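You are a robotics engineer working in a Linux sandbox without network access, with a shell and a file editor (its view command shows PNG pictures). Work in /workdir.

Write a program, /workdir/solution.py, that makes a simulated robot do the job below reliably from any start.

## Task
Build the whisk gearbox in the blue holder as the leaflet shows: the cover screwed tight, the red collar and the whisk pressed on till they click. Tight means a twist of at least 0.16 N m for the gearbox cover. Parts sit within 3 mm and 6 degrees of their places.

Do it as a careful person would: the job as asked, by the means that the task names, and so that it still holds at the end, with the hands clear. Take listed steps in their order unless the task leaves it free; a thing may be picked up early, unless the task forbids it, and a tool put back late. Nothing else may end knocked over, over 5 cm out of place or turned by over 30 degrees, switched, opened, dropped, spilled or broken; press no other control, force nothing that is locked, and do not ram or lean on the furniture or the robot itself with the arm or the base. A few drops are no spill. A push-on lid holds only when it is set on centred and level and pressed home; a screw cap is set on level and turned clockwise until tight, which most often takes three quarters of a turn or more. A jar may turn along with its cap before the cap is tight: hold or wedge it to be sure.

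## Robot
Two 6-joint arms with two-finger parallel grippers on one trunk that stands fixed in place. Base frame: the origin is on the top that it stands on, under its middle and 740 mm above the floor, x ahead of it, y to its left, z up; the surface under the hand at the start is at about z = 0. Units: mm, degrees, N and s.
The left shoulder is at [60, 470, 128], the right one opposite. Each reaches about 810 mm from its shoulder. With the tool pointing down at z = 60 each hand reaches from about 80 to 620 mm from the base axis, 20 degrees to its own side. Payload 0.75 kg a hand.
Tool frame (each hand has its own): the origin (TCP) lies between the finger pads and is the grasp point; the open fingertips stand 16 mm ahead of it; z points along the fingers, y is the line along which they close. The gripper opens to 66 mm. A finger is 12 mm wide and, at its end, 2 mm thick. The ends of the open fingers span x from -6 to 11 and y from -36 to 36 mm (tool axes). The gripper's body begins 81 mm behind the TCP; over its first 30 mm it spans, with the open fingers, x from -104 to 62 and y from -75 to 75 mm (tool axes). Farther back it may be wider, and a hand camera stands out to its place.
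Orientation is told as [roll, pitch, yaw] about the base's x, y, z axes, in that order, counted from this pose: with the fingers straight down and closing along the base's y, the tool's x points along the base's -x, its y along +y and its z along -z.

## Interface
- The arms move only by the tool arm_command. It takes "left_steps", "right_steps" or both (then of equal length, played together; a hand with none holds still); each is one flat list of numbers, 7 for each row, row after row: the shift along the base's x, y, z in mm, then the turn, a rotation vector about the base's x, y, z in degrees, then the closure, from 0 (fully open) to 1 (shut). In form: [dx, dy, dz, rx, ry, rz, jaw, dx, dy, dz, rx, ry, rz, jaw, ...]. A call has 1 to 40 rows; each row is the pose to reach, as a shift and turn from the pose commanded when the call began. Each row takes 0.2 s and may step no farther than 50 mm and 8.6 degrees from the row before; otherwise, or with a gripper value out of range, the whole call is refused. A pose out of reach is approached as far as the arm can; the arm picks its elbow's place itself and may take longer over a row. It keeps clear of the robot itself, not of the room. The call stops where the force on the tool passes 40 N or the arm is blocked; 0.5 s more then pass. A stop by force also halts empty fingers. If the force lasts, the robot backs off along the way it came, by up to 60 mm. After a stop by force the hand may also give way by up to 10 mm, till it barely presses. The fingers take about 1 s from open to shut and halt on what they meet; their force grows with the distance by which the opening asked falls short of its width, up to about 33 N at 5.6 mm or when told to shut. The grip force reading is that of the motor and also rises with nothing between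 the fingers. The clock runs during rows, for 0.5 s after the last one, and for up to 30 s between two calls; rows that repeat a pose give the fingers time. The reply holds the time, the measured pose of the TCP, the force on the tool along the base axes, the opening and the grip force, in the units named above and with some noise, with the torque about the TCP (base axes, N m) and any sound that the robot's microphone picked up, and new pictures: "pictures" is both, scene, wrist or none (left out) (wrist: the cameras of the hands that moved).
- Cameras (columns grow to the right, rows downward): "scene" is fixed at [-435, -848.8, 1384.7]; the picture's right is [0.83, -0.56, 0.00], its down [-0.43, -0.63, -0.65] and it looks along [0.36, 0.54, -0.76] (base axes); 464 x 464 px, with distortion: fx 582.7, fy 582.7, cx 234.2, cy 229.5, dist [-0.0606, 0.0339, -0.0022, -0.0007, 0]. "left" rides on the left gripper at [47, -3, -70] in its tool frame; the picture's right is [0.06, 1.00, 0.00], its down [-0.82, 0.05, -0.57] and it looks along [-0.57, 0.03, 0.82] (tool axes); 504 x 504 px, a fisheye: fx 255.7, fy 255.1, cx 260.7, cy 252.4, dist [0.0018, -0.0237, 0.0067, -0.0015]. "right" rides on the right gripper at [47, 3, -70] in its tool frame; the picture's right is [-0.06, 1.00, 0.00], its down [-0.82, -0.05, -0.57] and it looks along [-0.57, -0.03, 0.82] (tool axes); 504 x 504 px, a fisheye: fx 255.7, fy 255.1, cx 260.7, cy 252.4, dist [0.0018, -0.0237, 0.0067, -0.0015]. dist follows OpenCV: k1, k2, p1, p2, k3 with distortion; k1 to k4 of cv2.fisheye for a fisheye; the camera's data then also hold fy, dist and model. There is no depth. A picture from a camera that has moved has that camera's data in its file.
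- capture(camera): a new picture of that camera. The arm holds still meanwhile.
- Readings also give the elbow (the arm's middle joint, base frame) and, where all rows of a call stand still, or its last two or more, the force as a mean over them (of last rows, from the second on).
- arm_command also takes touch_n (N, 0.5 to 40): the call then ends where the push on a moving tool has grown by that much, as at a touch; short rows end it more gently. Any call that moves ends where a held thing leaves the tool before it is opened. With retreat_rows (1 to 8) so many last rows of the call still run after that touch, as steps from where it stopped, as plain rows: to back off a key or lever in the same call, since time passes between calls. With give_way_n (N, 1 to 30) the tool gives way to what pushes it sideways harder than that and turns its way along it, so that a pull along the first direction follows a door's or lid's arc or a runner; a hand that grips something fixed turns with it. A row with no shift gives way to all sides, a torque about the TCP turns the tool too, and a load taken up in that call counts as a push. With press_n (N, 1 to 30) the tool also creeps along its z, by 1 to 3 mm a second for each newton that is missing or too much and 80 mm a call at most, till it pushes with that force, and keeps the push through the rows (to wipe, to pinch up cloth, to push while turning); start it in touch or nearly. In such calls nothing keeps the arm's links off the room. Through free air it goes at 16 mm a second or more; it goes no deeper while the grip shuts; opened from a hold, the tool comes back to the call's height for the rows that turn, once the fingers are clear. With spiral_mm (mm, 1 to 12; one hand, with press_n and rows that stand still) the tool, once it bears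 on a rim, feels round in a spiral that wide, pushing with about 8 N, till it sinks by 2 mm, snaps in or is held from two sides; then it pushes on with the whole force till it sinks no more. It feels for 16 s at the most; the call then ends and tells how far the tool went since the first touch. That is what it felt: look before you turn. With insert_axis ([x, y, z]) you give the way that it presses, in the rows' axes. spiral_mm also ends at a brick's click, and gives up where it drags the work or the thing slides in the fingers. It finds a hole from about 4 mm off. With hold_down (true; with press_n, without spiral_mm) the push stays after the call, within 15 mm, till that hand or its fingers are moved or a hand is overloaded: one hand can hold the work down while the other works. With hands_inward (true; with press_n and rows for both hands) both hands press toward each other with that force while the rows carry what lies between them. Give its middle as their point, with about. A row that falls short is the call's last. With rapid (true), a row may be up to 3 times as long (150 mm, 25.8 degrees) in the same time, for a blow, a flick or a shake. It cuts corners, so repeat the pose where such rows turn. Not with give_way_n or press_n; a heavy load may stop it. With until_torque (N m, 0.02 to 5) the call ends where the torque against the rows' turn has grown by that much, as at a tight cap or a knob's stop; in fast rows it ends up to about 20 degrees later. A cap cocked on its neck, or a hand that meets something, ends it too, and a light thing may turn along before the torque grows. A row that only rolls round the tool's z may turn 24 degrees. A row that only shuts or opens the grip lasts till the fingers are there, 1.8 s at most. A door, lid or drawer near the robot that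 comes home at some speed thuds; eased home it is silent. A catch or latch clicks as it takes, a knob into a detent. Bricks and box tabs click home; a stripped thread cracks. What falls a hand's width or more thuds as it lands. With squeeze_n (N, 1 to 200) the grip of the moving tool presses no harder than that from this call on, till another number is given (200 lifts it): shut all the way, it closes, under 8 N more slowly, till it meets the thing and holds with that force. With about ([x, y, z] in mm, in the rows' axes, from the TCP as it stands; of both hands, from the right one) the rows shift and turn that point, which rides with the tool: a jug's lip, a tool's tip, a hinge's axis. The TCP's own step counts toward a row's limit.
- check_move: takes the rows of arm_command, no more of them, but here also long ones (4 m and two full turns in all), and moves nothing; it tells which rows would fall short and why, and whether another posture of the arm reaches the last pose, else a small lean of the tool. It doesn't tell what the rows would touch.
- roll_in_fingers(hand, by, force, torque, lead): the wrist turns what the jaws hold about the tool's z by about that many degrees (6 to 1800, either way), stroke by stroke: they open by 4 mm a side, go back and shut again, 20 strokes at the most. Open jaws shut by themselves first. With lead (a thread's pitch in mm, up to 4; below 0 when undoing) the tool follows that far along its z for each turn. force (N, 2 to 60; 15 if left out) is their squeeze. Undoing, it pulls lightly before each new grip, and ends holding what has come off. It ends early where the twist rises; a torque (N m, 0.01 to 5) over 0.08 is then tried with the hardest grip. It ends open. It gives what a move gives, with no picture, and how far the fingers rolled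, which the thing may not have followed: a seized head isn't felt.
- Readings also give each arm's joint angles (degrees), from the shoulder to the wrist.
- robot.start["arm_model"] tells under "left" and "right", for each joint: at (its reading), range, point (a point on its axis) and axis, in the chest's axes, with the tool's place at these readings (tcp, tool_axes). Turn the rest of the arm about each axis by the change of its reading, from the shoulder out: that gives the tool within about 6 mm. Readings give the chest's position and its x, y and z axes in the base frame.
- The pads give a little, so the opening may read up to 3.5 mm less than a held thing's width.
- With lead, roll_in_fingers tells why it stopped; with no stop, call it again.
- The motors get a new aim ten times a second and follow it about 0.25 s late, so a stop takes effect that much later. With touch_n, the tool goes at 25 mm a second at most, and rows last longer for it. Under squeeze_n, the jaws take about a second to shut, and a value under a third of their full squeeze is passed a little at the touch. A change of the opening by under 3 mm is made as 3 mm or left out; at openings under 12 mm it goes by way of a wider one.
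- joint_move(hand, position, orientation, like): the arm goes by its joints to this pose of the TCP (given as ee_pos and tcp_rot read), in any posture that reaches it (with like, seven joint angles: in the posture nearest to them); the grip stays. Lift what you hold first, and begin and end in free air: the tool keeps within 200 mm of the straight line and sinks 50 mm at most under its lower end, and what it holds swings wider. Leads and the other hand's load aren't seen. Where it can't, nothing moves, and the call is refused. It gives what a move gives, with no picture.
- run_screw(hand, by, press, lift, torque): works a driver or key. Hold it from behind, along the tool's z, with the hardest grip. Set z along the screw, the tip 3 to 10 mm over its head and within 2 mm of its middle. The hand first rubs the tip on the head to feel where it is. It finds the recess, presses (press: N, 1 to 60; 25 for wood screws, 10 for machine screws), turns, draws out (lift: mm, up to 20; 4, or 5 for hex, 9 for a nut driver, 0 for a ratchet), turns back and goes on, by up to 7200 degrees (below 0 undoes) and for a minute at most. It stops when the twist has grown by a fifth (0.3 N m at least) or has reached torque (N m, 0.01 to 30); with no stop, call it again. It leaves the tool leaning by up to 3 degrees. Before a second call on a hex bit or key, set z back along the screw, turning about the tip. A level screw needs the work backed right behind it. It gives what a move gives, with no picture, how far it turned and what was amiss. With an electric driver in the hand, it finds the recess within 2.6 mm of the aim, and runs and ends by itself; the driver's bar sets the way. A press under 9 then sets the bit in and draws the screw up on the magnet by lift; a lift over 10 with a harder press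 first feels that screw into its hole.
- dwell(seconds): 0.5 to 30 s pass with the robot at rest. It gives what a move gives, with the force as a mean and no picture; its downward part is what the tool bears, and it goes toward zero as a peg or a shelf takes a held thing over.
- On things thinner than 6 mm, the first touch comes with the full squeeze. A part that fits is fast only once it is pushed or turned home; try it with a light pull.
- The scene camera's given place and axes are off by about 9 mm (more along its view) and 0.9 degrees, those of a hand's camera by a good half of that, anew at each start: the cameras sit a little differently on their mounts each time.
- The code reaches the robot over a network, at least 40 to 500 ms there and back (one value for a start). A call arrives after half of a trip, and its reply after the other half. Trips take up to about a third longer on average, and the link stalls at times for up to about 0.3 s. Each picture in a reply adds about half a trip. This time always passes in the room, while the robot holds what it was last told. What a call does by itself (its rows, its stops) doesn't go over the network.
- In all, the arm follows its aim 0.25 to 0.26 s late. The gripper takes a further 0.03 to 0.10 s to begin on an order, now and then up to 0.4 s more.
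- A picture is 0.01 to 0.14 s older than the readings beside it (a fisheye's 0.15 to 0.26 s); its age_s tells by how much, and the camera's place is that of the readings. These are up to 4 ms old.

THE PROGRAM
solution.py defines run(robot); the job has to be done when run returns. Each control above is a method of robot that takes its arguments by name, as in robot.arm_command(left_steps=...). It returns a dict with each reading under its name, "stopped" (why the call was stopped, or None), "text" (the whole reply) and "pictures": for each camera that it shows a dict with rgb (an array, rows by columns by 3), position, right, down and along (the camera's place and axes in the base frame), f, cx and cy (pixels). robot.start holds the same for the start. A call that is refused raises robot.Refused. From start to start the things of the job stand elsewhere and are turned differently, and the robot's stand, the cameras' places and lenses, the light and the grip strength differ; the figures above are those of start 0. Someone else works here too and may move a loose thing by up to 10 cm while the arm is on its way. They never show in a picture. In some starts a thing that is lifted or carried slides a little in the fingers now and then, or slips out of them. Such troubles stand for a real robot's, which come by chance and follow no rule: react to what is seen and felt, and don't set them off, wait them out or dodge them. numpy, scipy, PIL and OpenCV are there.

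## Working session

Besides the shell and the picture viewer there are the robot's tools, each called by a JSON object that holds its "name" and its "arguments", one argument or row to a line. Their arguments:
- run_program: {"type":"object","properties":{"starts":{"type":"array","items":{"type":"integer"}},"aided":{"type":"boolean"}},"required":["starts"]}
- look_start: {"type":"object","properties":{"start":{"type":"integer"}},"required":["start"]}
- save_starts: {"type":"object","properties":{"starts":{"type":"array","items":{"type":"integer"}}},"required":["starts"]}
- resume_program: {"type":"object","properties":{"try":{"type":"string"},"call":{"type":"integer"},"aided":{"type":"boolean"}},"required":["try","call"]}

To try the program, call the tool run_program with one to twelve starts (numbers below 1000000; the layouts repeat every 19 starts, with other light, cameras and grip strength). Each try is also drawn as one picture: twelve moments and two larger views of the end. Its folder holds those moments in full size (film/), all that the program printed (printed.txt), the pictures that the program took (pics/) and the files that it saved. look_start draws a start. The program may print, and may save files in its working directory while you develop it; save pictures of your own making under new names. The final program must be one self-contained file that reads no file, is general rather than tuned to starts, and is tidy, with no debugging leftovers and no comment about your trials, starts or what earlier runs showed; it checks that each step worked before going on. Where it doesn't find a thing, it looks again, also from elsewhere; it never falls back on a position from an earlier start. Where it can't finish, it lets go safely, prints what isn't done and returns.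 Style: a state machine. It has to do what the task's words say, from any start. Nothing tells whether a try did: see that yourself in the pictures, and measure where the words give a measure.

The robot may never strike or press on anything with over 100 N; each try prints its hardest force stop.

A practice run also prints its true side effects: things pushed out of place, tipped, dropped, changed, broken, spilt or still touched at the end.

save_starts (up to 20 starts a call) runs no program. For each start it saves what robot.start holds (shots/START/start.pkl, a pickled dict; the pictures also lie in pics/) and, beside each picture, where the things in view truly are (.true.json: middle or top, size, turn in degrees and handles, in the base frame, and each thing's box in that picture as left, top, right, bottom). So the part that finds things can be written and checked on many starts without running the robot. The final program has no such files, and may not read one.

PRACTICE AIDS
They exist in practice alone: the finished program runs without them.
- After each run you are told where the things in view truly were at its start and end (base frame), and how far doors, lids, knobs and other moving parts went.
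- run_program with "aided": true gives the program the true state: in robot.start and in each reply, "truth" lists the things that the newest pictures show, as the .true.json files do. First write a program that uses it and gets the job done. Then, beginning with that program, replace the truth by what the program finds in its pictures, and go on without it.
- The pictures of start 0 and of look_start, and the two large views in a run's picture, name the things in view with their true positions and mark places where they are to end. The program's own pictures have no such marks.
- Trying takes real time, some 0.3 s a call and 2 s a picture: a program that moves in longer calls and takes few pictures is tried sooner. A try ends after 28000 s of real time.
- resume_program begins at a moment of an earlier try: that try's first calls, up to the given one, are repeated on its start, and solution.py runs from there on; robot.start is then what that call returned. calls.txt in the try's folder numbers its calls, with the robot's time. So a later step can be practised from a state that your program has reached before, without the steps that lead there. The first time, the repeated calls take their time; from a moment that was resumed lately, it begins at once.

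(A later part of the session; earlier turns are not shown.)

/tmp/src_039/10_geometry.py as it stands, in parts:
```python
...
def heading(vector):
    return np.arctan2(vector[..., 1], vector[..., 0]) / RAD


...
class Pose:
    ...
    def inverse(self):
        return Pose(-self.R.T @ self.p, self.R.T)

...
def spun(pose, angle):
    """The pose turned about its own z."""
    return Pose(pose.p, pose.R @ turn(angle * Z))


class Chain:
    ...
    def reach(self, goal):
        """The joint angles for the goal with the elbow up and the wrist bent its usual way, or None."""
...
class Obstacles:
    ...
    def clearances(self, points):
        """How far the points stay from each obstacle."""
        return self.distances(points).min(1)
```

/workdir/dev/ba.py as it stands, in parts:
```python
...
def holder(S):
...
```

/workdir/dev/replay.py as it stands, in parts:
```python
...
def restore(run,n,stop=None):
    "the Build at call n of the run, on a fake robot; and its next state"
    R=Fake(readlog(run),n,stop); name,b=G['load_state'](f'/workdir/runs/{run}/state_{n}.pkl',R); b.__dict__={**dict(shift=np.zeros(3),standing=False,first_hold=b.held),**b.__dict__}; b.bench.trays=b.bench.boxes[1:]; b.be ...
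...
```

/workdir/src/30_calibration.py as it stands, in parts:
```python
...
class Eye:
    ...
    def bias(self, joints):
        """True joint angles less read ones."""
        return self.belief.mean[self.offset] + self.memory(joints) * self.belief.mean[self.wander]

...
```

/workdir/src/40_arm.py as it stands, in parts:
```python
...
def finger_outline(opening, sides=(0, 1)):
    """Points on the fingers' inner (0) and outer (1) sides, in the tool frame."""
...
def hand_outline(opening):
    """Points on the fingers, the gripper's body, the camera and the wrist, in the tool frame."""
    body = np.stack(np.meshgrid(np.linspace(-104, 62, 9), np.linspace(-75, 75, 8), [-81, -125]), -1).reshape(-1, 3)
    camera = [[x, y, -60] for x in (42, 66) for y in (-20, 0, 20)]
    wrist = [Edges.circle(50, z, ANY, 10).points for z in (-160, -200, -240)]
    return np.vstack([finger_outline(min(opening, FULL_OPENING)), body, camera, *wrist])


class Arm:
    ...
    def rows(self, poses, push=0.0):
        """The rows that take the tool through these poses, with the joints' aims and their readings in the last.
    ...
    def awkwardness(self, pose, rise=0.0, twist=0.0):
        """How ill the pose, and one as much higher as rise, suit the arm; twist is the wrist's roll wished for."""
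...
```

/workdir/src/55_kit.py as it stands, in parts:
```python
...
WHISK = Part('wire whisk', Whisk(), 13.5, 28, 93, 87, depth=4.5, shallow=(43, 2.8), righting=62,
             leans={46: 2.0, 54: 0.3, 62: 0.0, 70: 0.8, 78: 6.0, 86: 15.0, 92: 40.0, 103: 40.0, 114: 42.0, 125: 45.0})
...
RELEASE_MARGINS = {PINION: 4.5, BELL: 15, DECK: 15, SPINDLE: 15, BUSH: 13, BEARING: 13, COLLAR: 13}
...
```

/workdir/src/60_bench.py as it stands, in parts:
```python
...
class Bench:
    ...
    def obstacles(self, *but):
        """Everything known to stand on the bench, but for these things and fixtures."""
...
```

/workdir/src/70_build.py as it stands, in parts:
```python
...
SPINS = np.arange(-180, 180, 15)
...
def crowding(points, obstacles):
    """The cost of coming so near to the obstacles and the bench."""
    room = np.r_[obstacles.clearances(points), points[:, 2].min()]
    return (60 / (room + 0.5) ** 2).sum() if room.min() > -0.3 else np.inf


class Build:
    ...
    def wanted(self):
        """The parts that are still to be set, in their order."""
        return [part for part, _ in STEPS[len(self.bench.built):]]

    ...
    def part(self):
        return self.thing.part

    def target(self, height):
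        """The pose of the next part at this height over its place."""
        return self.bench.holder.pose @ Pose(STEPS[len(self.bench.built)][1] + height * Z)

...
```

```bash
cd /workdir; cut -c1-200 runs/041_start170/out.txt | head -70; tail -5 runs/041_start170/out.txt | cut -c1-200
```

```text
  28 t  92.2 survey     [('gearbox', [186, -295, 4]), ('yellow ', [115, -177, 4]), ('spindle', [208, -197, 4]), ('pin dec', [94, -274, 4]), ('nose co', [273, 167, 4]), ('spindle', [266, 232, 4]), ('wh
     cpu 58
  32 t 122.0 approach   brass pinion l op 18.3 F[-0.8  0.2  2.3] lean37 at[313.3  57.3  -0.4] presence0.65 
  33 t 124.2 close_in   brass pinion l op 18.3 F[-4.5  5.2  1.9] lean37 at[313.4  57.3  -0.4] presence0.58 
  35 t 127.6 grasp      brass pinion l op 10.1 F[-3.6  5.6  0.9] lean38 held[-3.7  0.  25.4]  
  37 t 133.8 carry      brass pinion l op 10.1 F[ 1.4 -1.6  2.3] lean38 miss[ 0.  -0.7 17.9] held[-3.7  0.  25.4] tilt0.3  
  39 t 137.6 aim        brass pinion l op 10.1 F[  5.9 -13.4  -2.9] miss[0.5 0.2 3.4] held[-3.6  0.  25.4] tilt0.2  
  40 t 139.5 land       brass pinion l op 10.1 F[-1.3 -0.4  2.8] miss[-0.1  0.2 -4.9] held[-3.6  0.  25.4] tilt0.4  
  43 t 145.0 release    brass pinion l op 16.0 F[-1.8  2.6 -4.4] bras[ 0.   0.2 -0. ]fit1.00 showing0.77 
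  45 t 150.8 approach   white planet l op 30.8 F[ 0.5 -1.3  3.5] lean12 at[152.9 154.1   4. ] presence0.95 
  46 t 153.3 close_in   white planet l op 30.8 F[ 0.3 -0.1  3.1] lean12 at[153.  153.9   4. ] presence0.97 
  49 t 158.1 grasp      white planet l op 11.7 F[ 2.7 -2.9  5.3] lean12 held[ 4.1  0.  18.8]  
  51 t 162.5 carry      white planet l op 11.7 F[-0.8  2.1  1.7] lean12 miss[-0.9  1.2 15.4] held[ 4.1  0.  18.8] tilt0.4  
  55 t 168.4 aim        white planet l op 11.7 F[ 1.2 -4.2 -1.2] miss[ 0.2 -0.3  2.7] held[ 4.1  0.  18.8] tilt0.0  
  57 t 172.7 land       white planet l op 11.7 F[ 1.4 -0.1 10.4] miss[  1.   -0.3 -11. ] held[ 4.1  0.  18.8] tilt0.3  
  60 t 178.2 release    white planet l op 21.8 F[ 0.8 -1.4 -5.9] whit[0.7 0.1 0. ]fit1.00 showing0.94 
  62 t 185.2 approach   white planet l op 30.8 F[ 0.3 -2.   3. ] lean1 at[146.2 218.1   4. ] presence0.96 
  63 t 187.4 close_in   white planet l op 30.8 F[-0.4 -1.9  4.1] lean1 at[146.3 217.9   4. ] presence0.96 
  66 t 192.3 grasp      white planet l op 12.1 F[ 0.4 -0.9  3. ] lean0 held[ 4.3  0.  18.6] INDIRECT  
  72 t 204.4 put_down   white planet l op 26.9 F[ 0.  -0.5 -5.4] lean0 at[145. 210.   4.]  
  74 t 209.8 approach   white planet l op 30.8 F[ 0.1 -1.5  4.4] lean0 at[145.7 210.1   4. ] presence0.95 
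  75 t 211.9 close_in   white planet l op 30.8 F[-0.2 -0.9  3.4] lean0 at[145.7 209.9   4. ] presence0.96 
  77 t 215.7 grasp      white planet l op 12.1 F[ 1.  -0.6  5.1] lean0 held[ 5.  -0.  18.2] INDIRECT  
  83 t 229.0 put_down   white planet l op 27.3 F[ 0.5  0.2 -4.8] lean0 at[145. 210.   4.]  
  85 t 233.6 approach   white planet l op 31.2 F[ 0.9 -0.7  3.1] lean0 at[144.7 210.4   4. ] presence0.95 
  86 t 235.8 close_in   white planet l op 31.2 F[ 0.5 -0.8  2.4] lean0 at[144.7 210.1   4. ] presence0.98 
  88 t 239.6 grasp      white planet l op 12.5 F[ 1.3 -2.2  5.2] lean0 held[ 3.7 -0.  17.4] INDIRECT  
  94 t 252.0 put_down   white planet l op 27.3 F[ 0.2 -0.6 -6.3] lean0 at[145. 210.   4.]  
  96 t 258.2 approach   white planet l op 31.2 F[ 0.  -1.2  4.3] lean0 at[145.6 209.7   4. ] presence0.94 
  97 t 260.4 close_in   white planet l op 31.2 F[ 0.6 -1.5  3.4] lean0 at[145.7 209.6   4. ] presence0.96 
  99 t 264.2 grasp      white planet l op 11.7 F[ 0.5 -2.1  7.2] lean0 held[ 3.7 -0.  18.3] INDIRECT  
 105 t 277.6 put_down   white planet l op 26.5 F[ 0.8  0.  -5.9] lean1 at[145. 210.   4.]  
 107 t 283.0 approach   white planet l op 30.8 F[ 0.6 -0.3  3.5] lean0 at[146.8 210.5   4. ] presence0.95 
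 108 t 285.2 close_in   white planet l op 30.8 F[0.  0.4 2.6] lean0 at[146.7 210.3   4. ] presence0.97 
 110 t 288.9 grasp      white planet l op 11.7 F[-1.3 -0.8  4.5] lean0 held[ 4.  -0.  18.1] INDIRECT  
 116 t 301.9 put_down   white planet l op 26.5 F[ 0.  -0.6 -6.1] lean0 at[145. 210.   4.]  
 118 t 307.0 approach   white planet l op 30.8 F[ 0.8 -1.   3.7] lean0 at[145.6 208.7   4. ] presence0.95 
 119 t 309.2 close_in   white planet l op 30.8 F[ 0.9 -3.   2.3] lean0 at[145.6 208.6   4. ] presence0.93 
 121 t 313.0 grasp      white planet l op 12.5 F[-0.4 -0.7  7.4] lean0 held[ 5.4  0.  18.5] INDIRECT  
 127 t 325.6 put_down   white planet l op 27.3 F[-0.1  0.  -5.4] lean0 at[145. 245.   4.]  
 129 t 332.0 approach   white planet l op 31.2 F[ 0.1 -0.1  2.9] lean0 at[145.  243.4   4. ] presence0.94 
 130 t 334.2 close_in   white planet l op 31.2 F[ 2.1 -0.4  4.1] lean0 at[145.  243.1   4. ] presence0.95 
 132 t 337.9 grasp      white planet l op 12.5 F[ 0.1 -0.4  5.9] lean0 held[ 4.3  0.1 18.5] INDIRECT  
 138 t 350.5 put_down   white planet l op 27.3 F[ 0.2 -0.2 -6.3] lean1 at[145. 245.   4.]  
 140 t 356.0 approach   white planet l op 31.2 F[ 0.7 -0.8  3. ] lean0 at[145.1 244.    4. ] presence0.97 
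 141 t 358.2 close_in   white planet l op 31.2 F[ 0.5 -0.7  4.5] lean0 at[145.  243.7   4. ] presence0.91 
 143 t 362.1 grasp      white planet l op 12.5 F[ 0.8 -3.8  5.3] lean0 held[ 3.9 -0.  17.3] INDIRECT  
 149 t 375.1 put_down   white planet l op 27.3 F[ 0.6 -0.7 -5.4] lean0 at[145. 210.   4.]  
 151 t 379.9 approach   white planet l op 31.2 F[ 1.5 -1.8  3.6] lean1 at[145.  209.5   4. ] presence0.95 
 152 t 382.1 close_in   white planet l op 31.2 F[-0.8 -1.5  4.1] lean0 at[145.1 209.4   4. ] presence0.97 
 154 t 385.9 grasp      white planet l op 12.5 F[-0.7 -0.9  6.1] lean0 held[ 4.  -0.  18.3] INDIRECT  
 160 t 399.2 put_down   white planet l op 27.3 F[ 1.2 -0.3 -6.3] lean1 at[145. 210.   4.]  
 162 t 403.9 approach   white planet l op 31.2 F[ 1.1 -2.1  4.3] lean12 at[144.9 210.3   4. ] presence0.95 
 163 t 406.2 close_in   white planet l op 31.2 F[-0.8 -1.6  3.5] lean12 at[144.9 209.9   4. ] presence0.96 
 165 t 409.9 grasp      white planet l op 12.5 F[ 0.5 -0.6  6.9] lean12 held[ 5.   0.  19.4] INDIRECT  
 171 t 422.5 put_down   white planet l op 27.3 F[-0.1  0.7 -6.4] lean12 at[145. 210.   4.]  
 173 t 429.7 approach   white planet l op 31.2 F[ 0.8 -2.3  3.8] lean1 at[145.5 209.7   4. ] presence0.95 
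 174 t 431.9 close_in   white planet l op 31.2 F[ 0.4 -1.6  2.9] lean0 at[145.6 209.6   4. ] presence0.96 
 176 t 435.7 grasp      white planet l op 12.5 F[ 0.9 -2.8  6.5] lean0 held[ 4.6 -0.  17.4] INDIRECT  
 182 t 447.4 put_down   white planet l op 27.3 F[-0.6  0.3 -6.5] lean0 at[145. 210.   4.]  
 184 t 454.6 approach   white planet l op 31.2 F[ 1.3 -1.8  3.5] lean12 at[144.7 209.9   4. ] presence0.96 
 185 t 456.9 close_in   white planet l op 31.2 F[ 0.7 -0.7  4.3] lean12 at[144.6 209.9   4. ] presence0.94 
 187 t 460.8 grasp      white planet l op 12.5 F[1.3 0.1 3. ] lean12 held[ 4.8  0.  18.8] INDIRECT  
 193 t 472.7 put_down   white planet l op 27.3 F[-0.4 -1.  -5.5] lean12 at[145. 210.   4.]  
 195 t 478.7 approach   white planet l op 31.2 F[ 0.3 -0.2  3.5] lean12 at[145.6 210.9   4. ] presence0.95 
 196 t 480.9 close_in   white planet l op 31.2 F[ 2.  -1.2  3.9] lean12 at[145.6 210.7   4. ] presence0.97 
 198 t 484.7 grasp      white planet l op 12.5 F[-0.3  1.   3.3] lean12 held[ 3.5 -0.  19.2] INDIRECT  
 204 t 497.8 put_down   white planet l op 27.3 F[-0.6  0.  -6. ] lean12 at[145. 245.   4.]  
 206 t 502.1 approach   white planet l op 31.2 F[ 2.1 -1.9  4.1] lean0 at[144.9 244.5   4. ] presence0.96 
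 207 t 504.3 close_in   white planet l op 31.2 F[-0.7 -0.8  2.7] lean0 at[144.8 244.1   4. ] presence0.92 
 217 t 527.4 approach   white planet l op 31.2 F[ 0.  -1.3  2.7] lean11 at[145.4 246.5   4. ] presence0.97 
 218 t 529.7 close_in   white planet l op 31.2 F[-0.5 -0.2  4.2] lean12 at[145.6 246.2   4. ] presence0.97 
 220 t 533.5 grasp      white planet l op 12.5 F[ 0.7 -1.6  4.7] lean12 held[ 2.6 -0.  18.8] INDIRECT  
 226 t 546.9 put_down   white planet l op 27.3 F[-0.6  0.7 -5.3] lean12 at[145. 210.   4.]  
 231 t 553.2 finish     
```

```bash
cd /workdir; export OMP_NUM_THREADS=1 OPENBLAS_NUM_THREADS=1; grep -c INDIRECT runs/041*/out.txt runs/040*/out.txt | tr '\n' ' '; echo; cut -c1-170 runs/041_start156/out.txt | grep -E "INDIRECT|TROUBLE| carry| land" | head -50; cat > /tmp/t18.py <<'E'
import sys; sys.path.insert(0,'/workdir/dev')
from replay import *
b,state=restore(sys.argv[1],int(sys.argv[2])); part=b.wanted[0]; b.thing=next(t for t in b.bench.loose if t.part is part)
print('holder',b.bench.holder.pose.p,heading(b.bench.holder.pose.R[:,0]),'target',b.target(0).p,[(t.part.name,t.pose.p.round().tolist()) for t in b.bench.loose if t.part is WHISK])
obs=b.bench.obstacles(b.thing)
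outline=np.vstack([hand_outline(part.width+max(8,RELEASE_MARGINS.get(part,0))),finger_outline(part.width+3,[0])]); rise=part.meet+18-part.release
for arm in b.arms:
    print(arm.side,'bias',arm.eye.bias(arm.joints))
    for lean in part.leans:
        held=part.held(lean); rows=[]
        for spin in SPINS:
            pose=spun(b.target(part.release),spin)@held.inverse(); a=arm.awkwardness(pose,rise); cl=obs.clearances(pose(outline)); c=crowding(pose(outline),obs)
            q=arm.chain.reach(pose+rise*Z)
            if a<np.inf: rows.append((round(a+min(c,9999)),int(spin),round(a),int(cl.argmin()),round(float(cl.min()),1)))
        print(' ',lean,len(rows),sorted(rows)[:3])
print(len(b.bench.robot),len(b.bench.leaflet),[ (i,np.round(-o[2]),r) for i,(o,r) in enumerate(zip(obs.origin.tolist(),obs.radius.tolist()))][:22])
E
python /tmp/t18.py 041_start170 60
```

```text
runs/041_start152/out.txt:0 runs/041_start153/out.txt:0 runs/041_start154/out.txt:0 runs/041_start155/out.txt:0 runs/041_start156/out.txt:12 runs/041_start157/out.txt:0 runs/041_start158/out.txt:0 runs/041_start160/out.txt:0 runs/041_start162/out.txt:0 runs/041_start167/out.txt:0 runs/041_start169/out.txt:0 runs/041_start170/out.txt:15 runs/040_start135/out.txt:0 runs/040_start137/out.txt:4 runs/040_start140/out.txt:0 runs/040_start141/out.txt:0 runs/040_start142/out.txt:0 runs/040_start143/out.txt:0 runs/040_start144/out.txt:1 runs/040_start145/out.txt:0 runs/040_start146/out.txt:0 runs/040_start147/out.txt:0 runs/040_start149/out.txt:0 runs/040_start150/out.txt:0 
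  31 t 112.7 grasp      wire whisk   r op 12.5 F[ 7.2 11.9  0.7] lean23 held[31.7 -0.1 19.9] INDIRECT  
42 TROUBLE in grasp something is in the way of the hand
  53 t 171.7 grasp      brass pinion r op 10.0 F[-0.2  2.2  7.8] lean12 held[ 5.  -0.  27.3] INDIRECT  
  67 t 209.9 carry      brass pinion r op 10.0 F[0.5 1.7 3.4] lean38 miss[-0.5  0.2 15.4] held[-2.9 -0.1 25.5] tilt0.6  
  75 t 220.5 land       brass pinion r op 10.0 F[-0.5 -1.   2.7] miss[ 0.4 -0.2 -4.4] held[-3.1 -0.2 25.4] tilt0.1  
  87 t 243.4 carry      white planet l op 11.9 F[ 0.7 -0.8  2.9] lean12 miss[ 0.1  1.  15.3] held[ 3.1 -0.  18.8] tilt0.5  
  91 t 250.3 land       white planet l op 11.9 F[0.2 2.7 8.5] miss[  0.4  -0.5 -10.9] held[ 3.1  0.  18.8] tilt0.2  
 100 t 267.2 grasp      white planet l op 12.0 F[-1.   2.5  1.7] lean0 held[ 3.8  0.  18. ] INDIRECT  
 111 t 288.3 grasp      white planet l op 11.9 F[-0.1  1.7  3. ] lean0 held[ 3.1  0.1 17.5] INDIRECT  
 122 t 309.1 grasp      white planet l op 11.8 F[0.8 0.7 3.3] lean0 held[ 4.1 -0.  17.9] INDIRECT  
 133 t 332.4 grasp      white planet l op 12.1 F[ 1.5 -2.4  5.3] lean0 held[ 3.9  0.1 17.5] INDIRECT  
 144 t 354.1 grasp      white planet l op 11.8 F[-0.6  0.9  3.8] lean0 held[ 3.8 -0.  18.6] INDIRECT  
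 155 t 375.7 grasp      white planet l op 11.8 F[ 0.1 -1.7  6.6] lean0 held[ 3.8  0.1 17.9] INDIRECT  
 166 t 397.5 grasp      white planet l op 11.8 F[ 0.2 -1.6  6. ] lean0 held[ 4.6  0.1 17.5] INDIRECT  
 177 t 418.8 grasp      white planet l op 12.1 F[ 0.7 -1.1  6.2] lean0 held[ 4.3  0.  17.3] INDIRECT  
 188 t 442.3 grasp      white planet l op 12.4 F[0.4 0.2 4.6] lean0 held[ 4.4  0.1 17.9] INDIRECT  
 205 t 475.5 carry      white planet r op 12.4 F[0.3 0.5 3.6] lean38 miss[ 1.2 -0.2 19.7] held[ 6.3 -0.  18.8] tilt0.1  
 210 t 483.8 land       white planet r op 12.4 F[-0.1 -0.1  5.2] miss[ -0.1   0.7 -10.3] held[ 6.2 -0.1 18.9] tilt0.1  
 224 t 516.3 carry      white planet l op 12.2 F[ 0.1 -1.7  3.5] lean24 miss[ 1.   1.3 15.3] held[ 5.1  0.1 19.7] tilt0.7  
 227 t 522.3 land       white planet l op 12.2 F[ 1.  -2.7 10.9] miss[ -1.1  -1.7 -11.3] held[ 5.2 -0.  19.7] tilt0.3  
 239 t 547.1 carry      yellow bell  r op 43.9 F[0.6 1.5 3.2] lean24 miss[-0.2 -0.2 15.9] held[ 1.2 -0.1 21.8] tilt0.2  
 242 t 553.1 land       yellow bell  r op 43.9 F[ 1.5  3.5 11.9] miss[ 0.7 -0.1 -9.9] held[ 1.3 -0.1 21.5] tilt0.3  
 252 t 578.6 carry      pin deck     r op 50.6 F[0.6 1.  2.5] lean12 miss[-0.  -0.5 14.9] held[ 2.4 -0.1 22.8] tilt0.7  
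 256 t 586.2 land       pin deck     r op 50.6 F[2.3 2.3 8.9] miss[  0.5   0.9 -15.7] held[ 2.  -0.1 22.3] tilt0.1  
 268 t 610.4 carry      black planet l op 11.9 F[ 1.  -1.1  4. ] lean12 miss[-0.2 -0.  16.1] held[ 1.7  0.  18.8] tilt0.3  
 272 t 617.5 land       black planet l op 11.8 F[ 1.1 -4.1 12.5] miss[-0.  -1.3 -9.8] held[ 1.7 -0.  18.9] tilt0.3  
 280 t 633.4 grasp      black planet l op 12.0 F[-0.4  1.5  3.6] lean0 held[ 3.6  0.  18.1] INDIRECT  
 297 t 666.6 carry      black planet r op 11.8 F[-0.2  0.6  3.2] lean38 miss[-0.9  0.6 19.6] held[ 5.5  0.  19.4] tilt0.6  
 305 t 678.4 land       black planet r op 11.8 F[-0.1 -5.   6.7] miss[-0.5  1.1 -9.8] held[ 5.4  0.  19.6] tilt0.4  
 317 t 707.5 carry      black planet l op 11.9 F[ 1.  -0.7  3.1] lean24 miss[ 1.4 -0.4 14.5] held[ 6.3  0.  20. ] tilt0.6  
 321 t 714.5 land       black planet l op 11.8 F[ 0.6 -1.2  7.4] miss[ -0.5  -1.3 -11.1] held[ 6.   0.1 20. ] tilt0.2  
 334 t 741.6 carry      spindle gear r op 43.9 F[1.1 0.7 3.3] lean12 miss[ 0.2 -0.1 15.4] held[ 2.6 -0.  19.3] tilt0.7  
 338 t 748.4 land       spindle gear r op 43.9 F[-0.7 -4.   6.9] miss[ 0.5 -0.1 -9.2] held[ 2.1  0.  19.1] tilt0.2  
 350 t 774.3 carry      brass bush   l op 14.8 F[ 0.7 -2.6  3.6] lean12 miss[-0.   0.3 15.3] held[ 3.   0.  19.1] tilt0.5  
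 356 t 784.6 land       brass bush   l op 14.8 F[ 2.5 -5.1 12. ] miss[  0.5  -1.1 -28.5] held[ 3.  -0.  18.9] tilt0.2  
 366 t 809.1 carry      spindle bear l op 22.6 F[-0.3  0.1  2.7] lean12 miss[ 0.2  0.5 15.6] held[ 2.6  0.1 19.4] tilt0.9  
 370 t 816.8 land       spindle bear l op 22.6 F[-0.9  5.6  8.4] miss[  0.4  -0.6 -19.1] held[ 2.4  0.1 19.5] tilt0.3  
 383 t 843.2 carry      gearbox cove r op 56.5 F[1.3 1.3 3.6] lean24 miss[-0.  -1.1 13.8] held[-8.9 -0.2 46.1] tilt0.6  
 387 t 851.6 land       gearbox cove r op 56.5 F[3.  4.1 9.9] miss[  0.    0.6 -18.5] held[-8.9 -0.2 48.5] tilt0.3  
 449 t1050.6 carry      nose collar  l op 28.8 F[ 1.5 -0.9  3.7] lean12 miss[ 0.   0.4 16.2] held[ 3.3  0.1 17.8] tilt0.7  
 453 t1056.9 land       nose collar  l op 28.8 F[ 1.5 -1.5 11.2] miss[ 0.3 -0.9 -6.4] held[ 3.2  0.  17.5] tilt0.3  
 474 t1103.2 carry      wire whisk   r op 12.4 F[ 0.8 -0.1  2.3] lean70 miss[ 1.7  0.5 18.4] held[29.5  0.6 20.8] tilt0.8  
 480 t1112.0 land       wire whisk   r op 12.4 F[ 0.3 -0.8  7.3] miss[-0.6 -0.1 -4. ] held[29.5 -0.1 20.8] tilt0.5  
496 TROUBLE in press the wire whisk does not click
holder [152.7   9.6   0. ] 0.004476554664131388 target [146.4  20.5   0. ] [('wire whisk', [210.0, -79.0, 5.0])]
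left bias [-0.4 -0.   0.3  1.2 -1.3  1.2]
  0 0 []
  12 3 [(10003, -165, 4, 69, -4.4), (10003, -150, 4, 69, -5.9), (10004, -180, 5, 69, -4.9)]
  -12 5 [(10000, 0, 1, 69, -4.8), (10001, -15, 2, 69, -3.3), (10001, 15, 2, 69, -4.5)]
  24 9 [(652, 135, 7, 69, -0.2), (10000, -135, 1, 69, -3.0), (10000, -120, 1, 69, -2.8)]
  -24 9 [(9999, -30, 0, 69, -2.5), (10000, -45, 1, 69, -0.8), (10000, -15, 1, 69, -3.9)]
  38 9 [(10001, -150, 2, 69, -3.8), (10001, -135, 2, 69, -3.1), (10001, -120, 2, 18, -0.6)]
  -38 9 [(9999, -15, 0, 69, -4.6), (10000, -30, 1, 69, -2.4), (10000, 0, 1, 69, -4.6)]
right bias [-0.1 -0.5  0.5  1.3 -1.5 -0.9]
  0 0 []
  12 0 []
  -12 3 [(10003, -15, 4, 69, -3.3), (10003, 0, 4, 69, -4.8), (10004, -30, 5, 69, -2.2)]
  24 7 [(36, 120, 1, 13, 2.1), (646, 135, 1, 69, -0.2), (10001, 150, 2, 69, -1.9)]
  -24 9 [(72, -60, 3, 70, 0.8), (10000, -15, 1, 69, -3.9), (10000, 0, 1, 69, -4.4)]
  38 7 [(60, 120, 1, 70, 1.3), (10001, 105, 2, 70, -1.5), (10001, 135, 2, 69, -1.0)]
  -38 7 [(711, -60, 2, 70, -0.2), (10000, -30, 1, 69, -2.4), (10000, -15, 1, 69, -4.6)]
9 1 [(0, np.float64(65.0), 55.0), (1, np.float64(120.0), 45.0), (2, np.float64(600.0), 28.0), (3, np.float64(30.0), 105.0), (4, np.float64(190.0), 85.0), (5, np.float64(60.0), 85.0), (6, np.float64(30.0), 105.0), (7, np.float64(190.0), 85.0), (8, np.float64(60.0), 85.0), (9, np.float64(270.0), 0.0), (10, np.float64(20.0), 0.0), (11, np.float64(6.0), 0.0), (12, np.float64(27.0), 30.0), (13, np.float64(36.0), 25.649999618530273), (14, np.float64(46.0), 2.0), (15, np.float64(46.0), 2.0), (16, np.float64(46.0), 2.0), (17, np.float64(39.0), 0.0), (18, np.float64(39.0), 0.0), (19, np.float64(39.0), 0.0), (20, np.float64(18.0), 0.0), (21, np.float64(17.0), 0.0)]
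```

```bash
cd /workdir; wc -l src/*.py; cat dev/build.sh; cat /tmp/t18.py
```

```text
   191 src/10_geometry.py
   222 src/20_camera.py
   252 src/30_calibration.py
   218 src/40_arm.py
    66 src/45_map.py
   314 src/50_parts.py
    83 src/55_kit.py
   231 src/60_bench.py
   508 src/70_build.py
  2085 total
#!/bin/bash
# build.sh [extra dev files...] : src/*.py + hooks + extras -> solution.py
cd /workdir; python - "$@" <<'PY'
import sys,glob
parts=[open(f).read().strip('\n') for f in sorted(glob.glob('src/*.py'))]
if len(sys.argv)>1: parts+=[open('dev/'+f+'.py').read().strip('\n') for f in ['hook']+sys.argv[1:]]
open('solution.py','w').write('\n\n\n'.join(parts)+'\n')
PY
python -m py_compile solution.py && wc -l solution.py
import sys; sys.path.insert(0,'/workdir/dev')
from replay import *
b,state=restore(sys.argv[1],int(sys.argv[2])); part=b.wanted[0]; b.thing=next(t for t in b.bench.loose if t.part is part)
print('holder',b.bench.holder.pose.p,heading(b.bench.holder.pose.R[:,0]),'target',b.target(0).p,[(t.part.name,t.pose.p.round().tolist()) for t in b.bench.loose if t.part is WHISK])
obs=b.bench.obstacles(b.thing)
outline=np.vstack([hand_outline(part.width+max(8,RELEASE_MARGINS.get(part,0))),finger_outline(part.width+3,[0])]); rise=part.meet+18-part.release
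for arm in b.arms:
    print(arm.side,'bias',arm.eye.bias(arm.joints))
    for lean in part.leans:
        held=part.held(lean); rows=[]
        for spin in SPINS:
            pose=spun(b.target(part.release),spin)@held.inverse(); a=arm.awkwardness(pose,rise); cl=obs.clearances(pose(outline)); c=crowding(pose(outline),obs)
            q=arm.chain.reach(pose+rise*Z)
            if a<np.inf: rows.append((round(a+min(c,9999)),int(spin),round(a),int(cl.argmin()),round(float(cl.min()),1)))
        print(' ',lean,len(rows),sorted(rows)[:3])
print(len(b.bench.robot),len(b.bench.leaflet),[ (i,np.round(-o[2]),r) for i,(o,r) in enumerate(zip(obs.origin.tolist(),obs.radius.tolist()))][:22])
```

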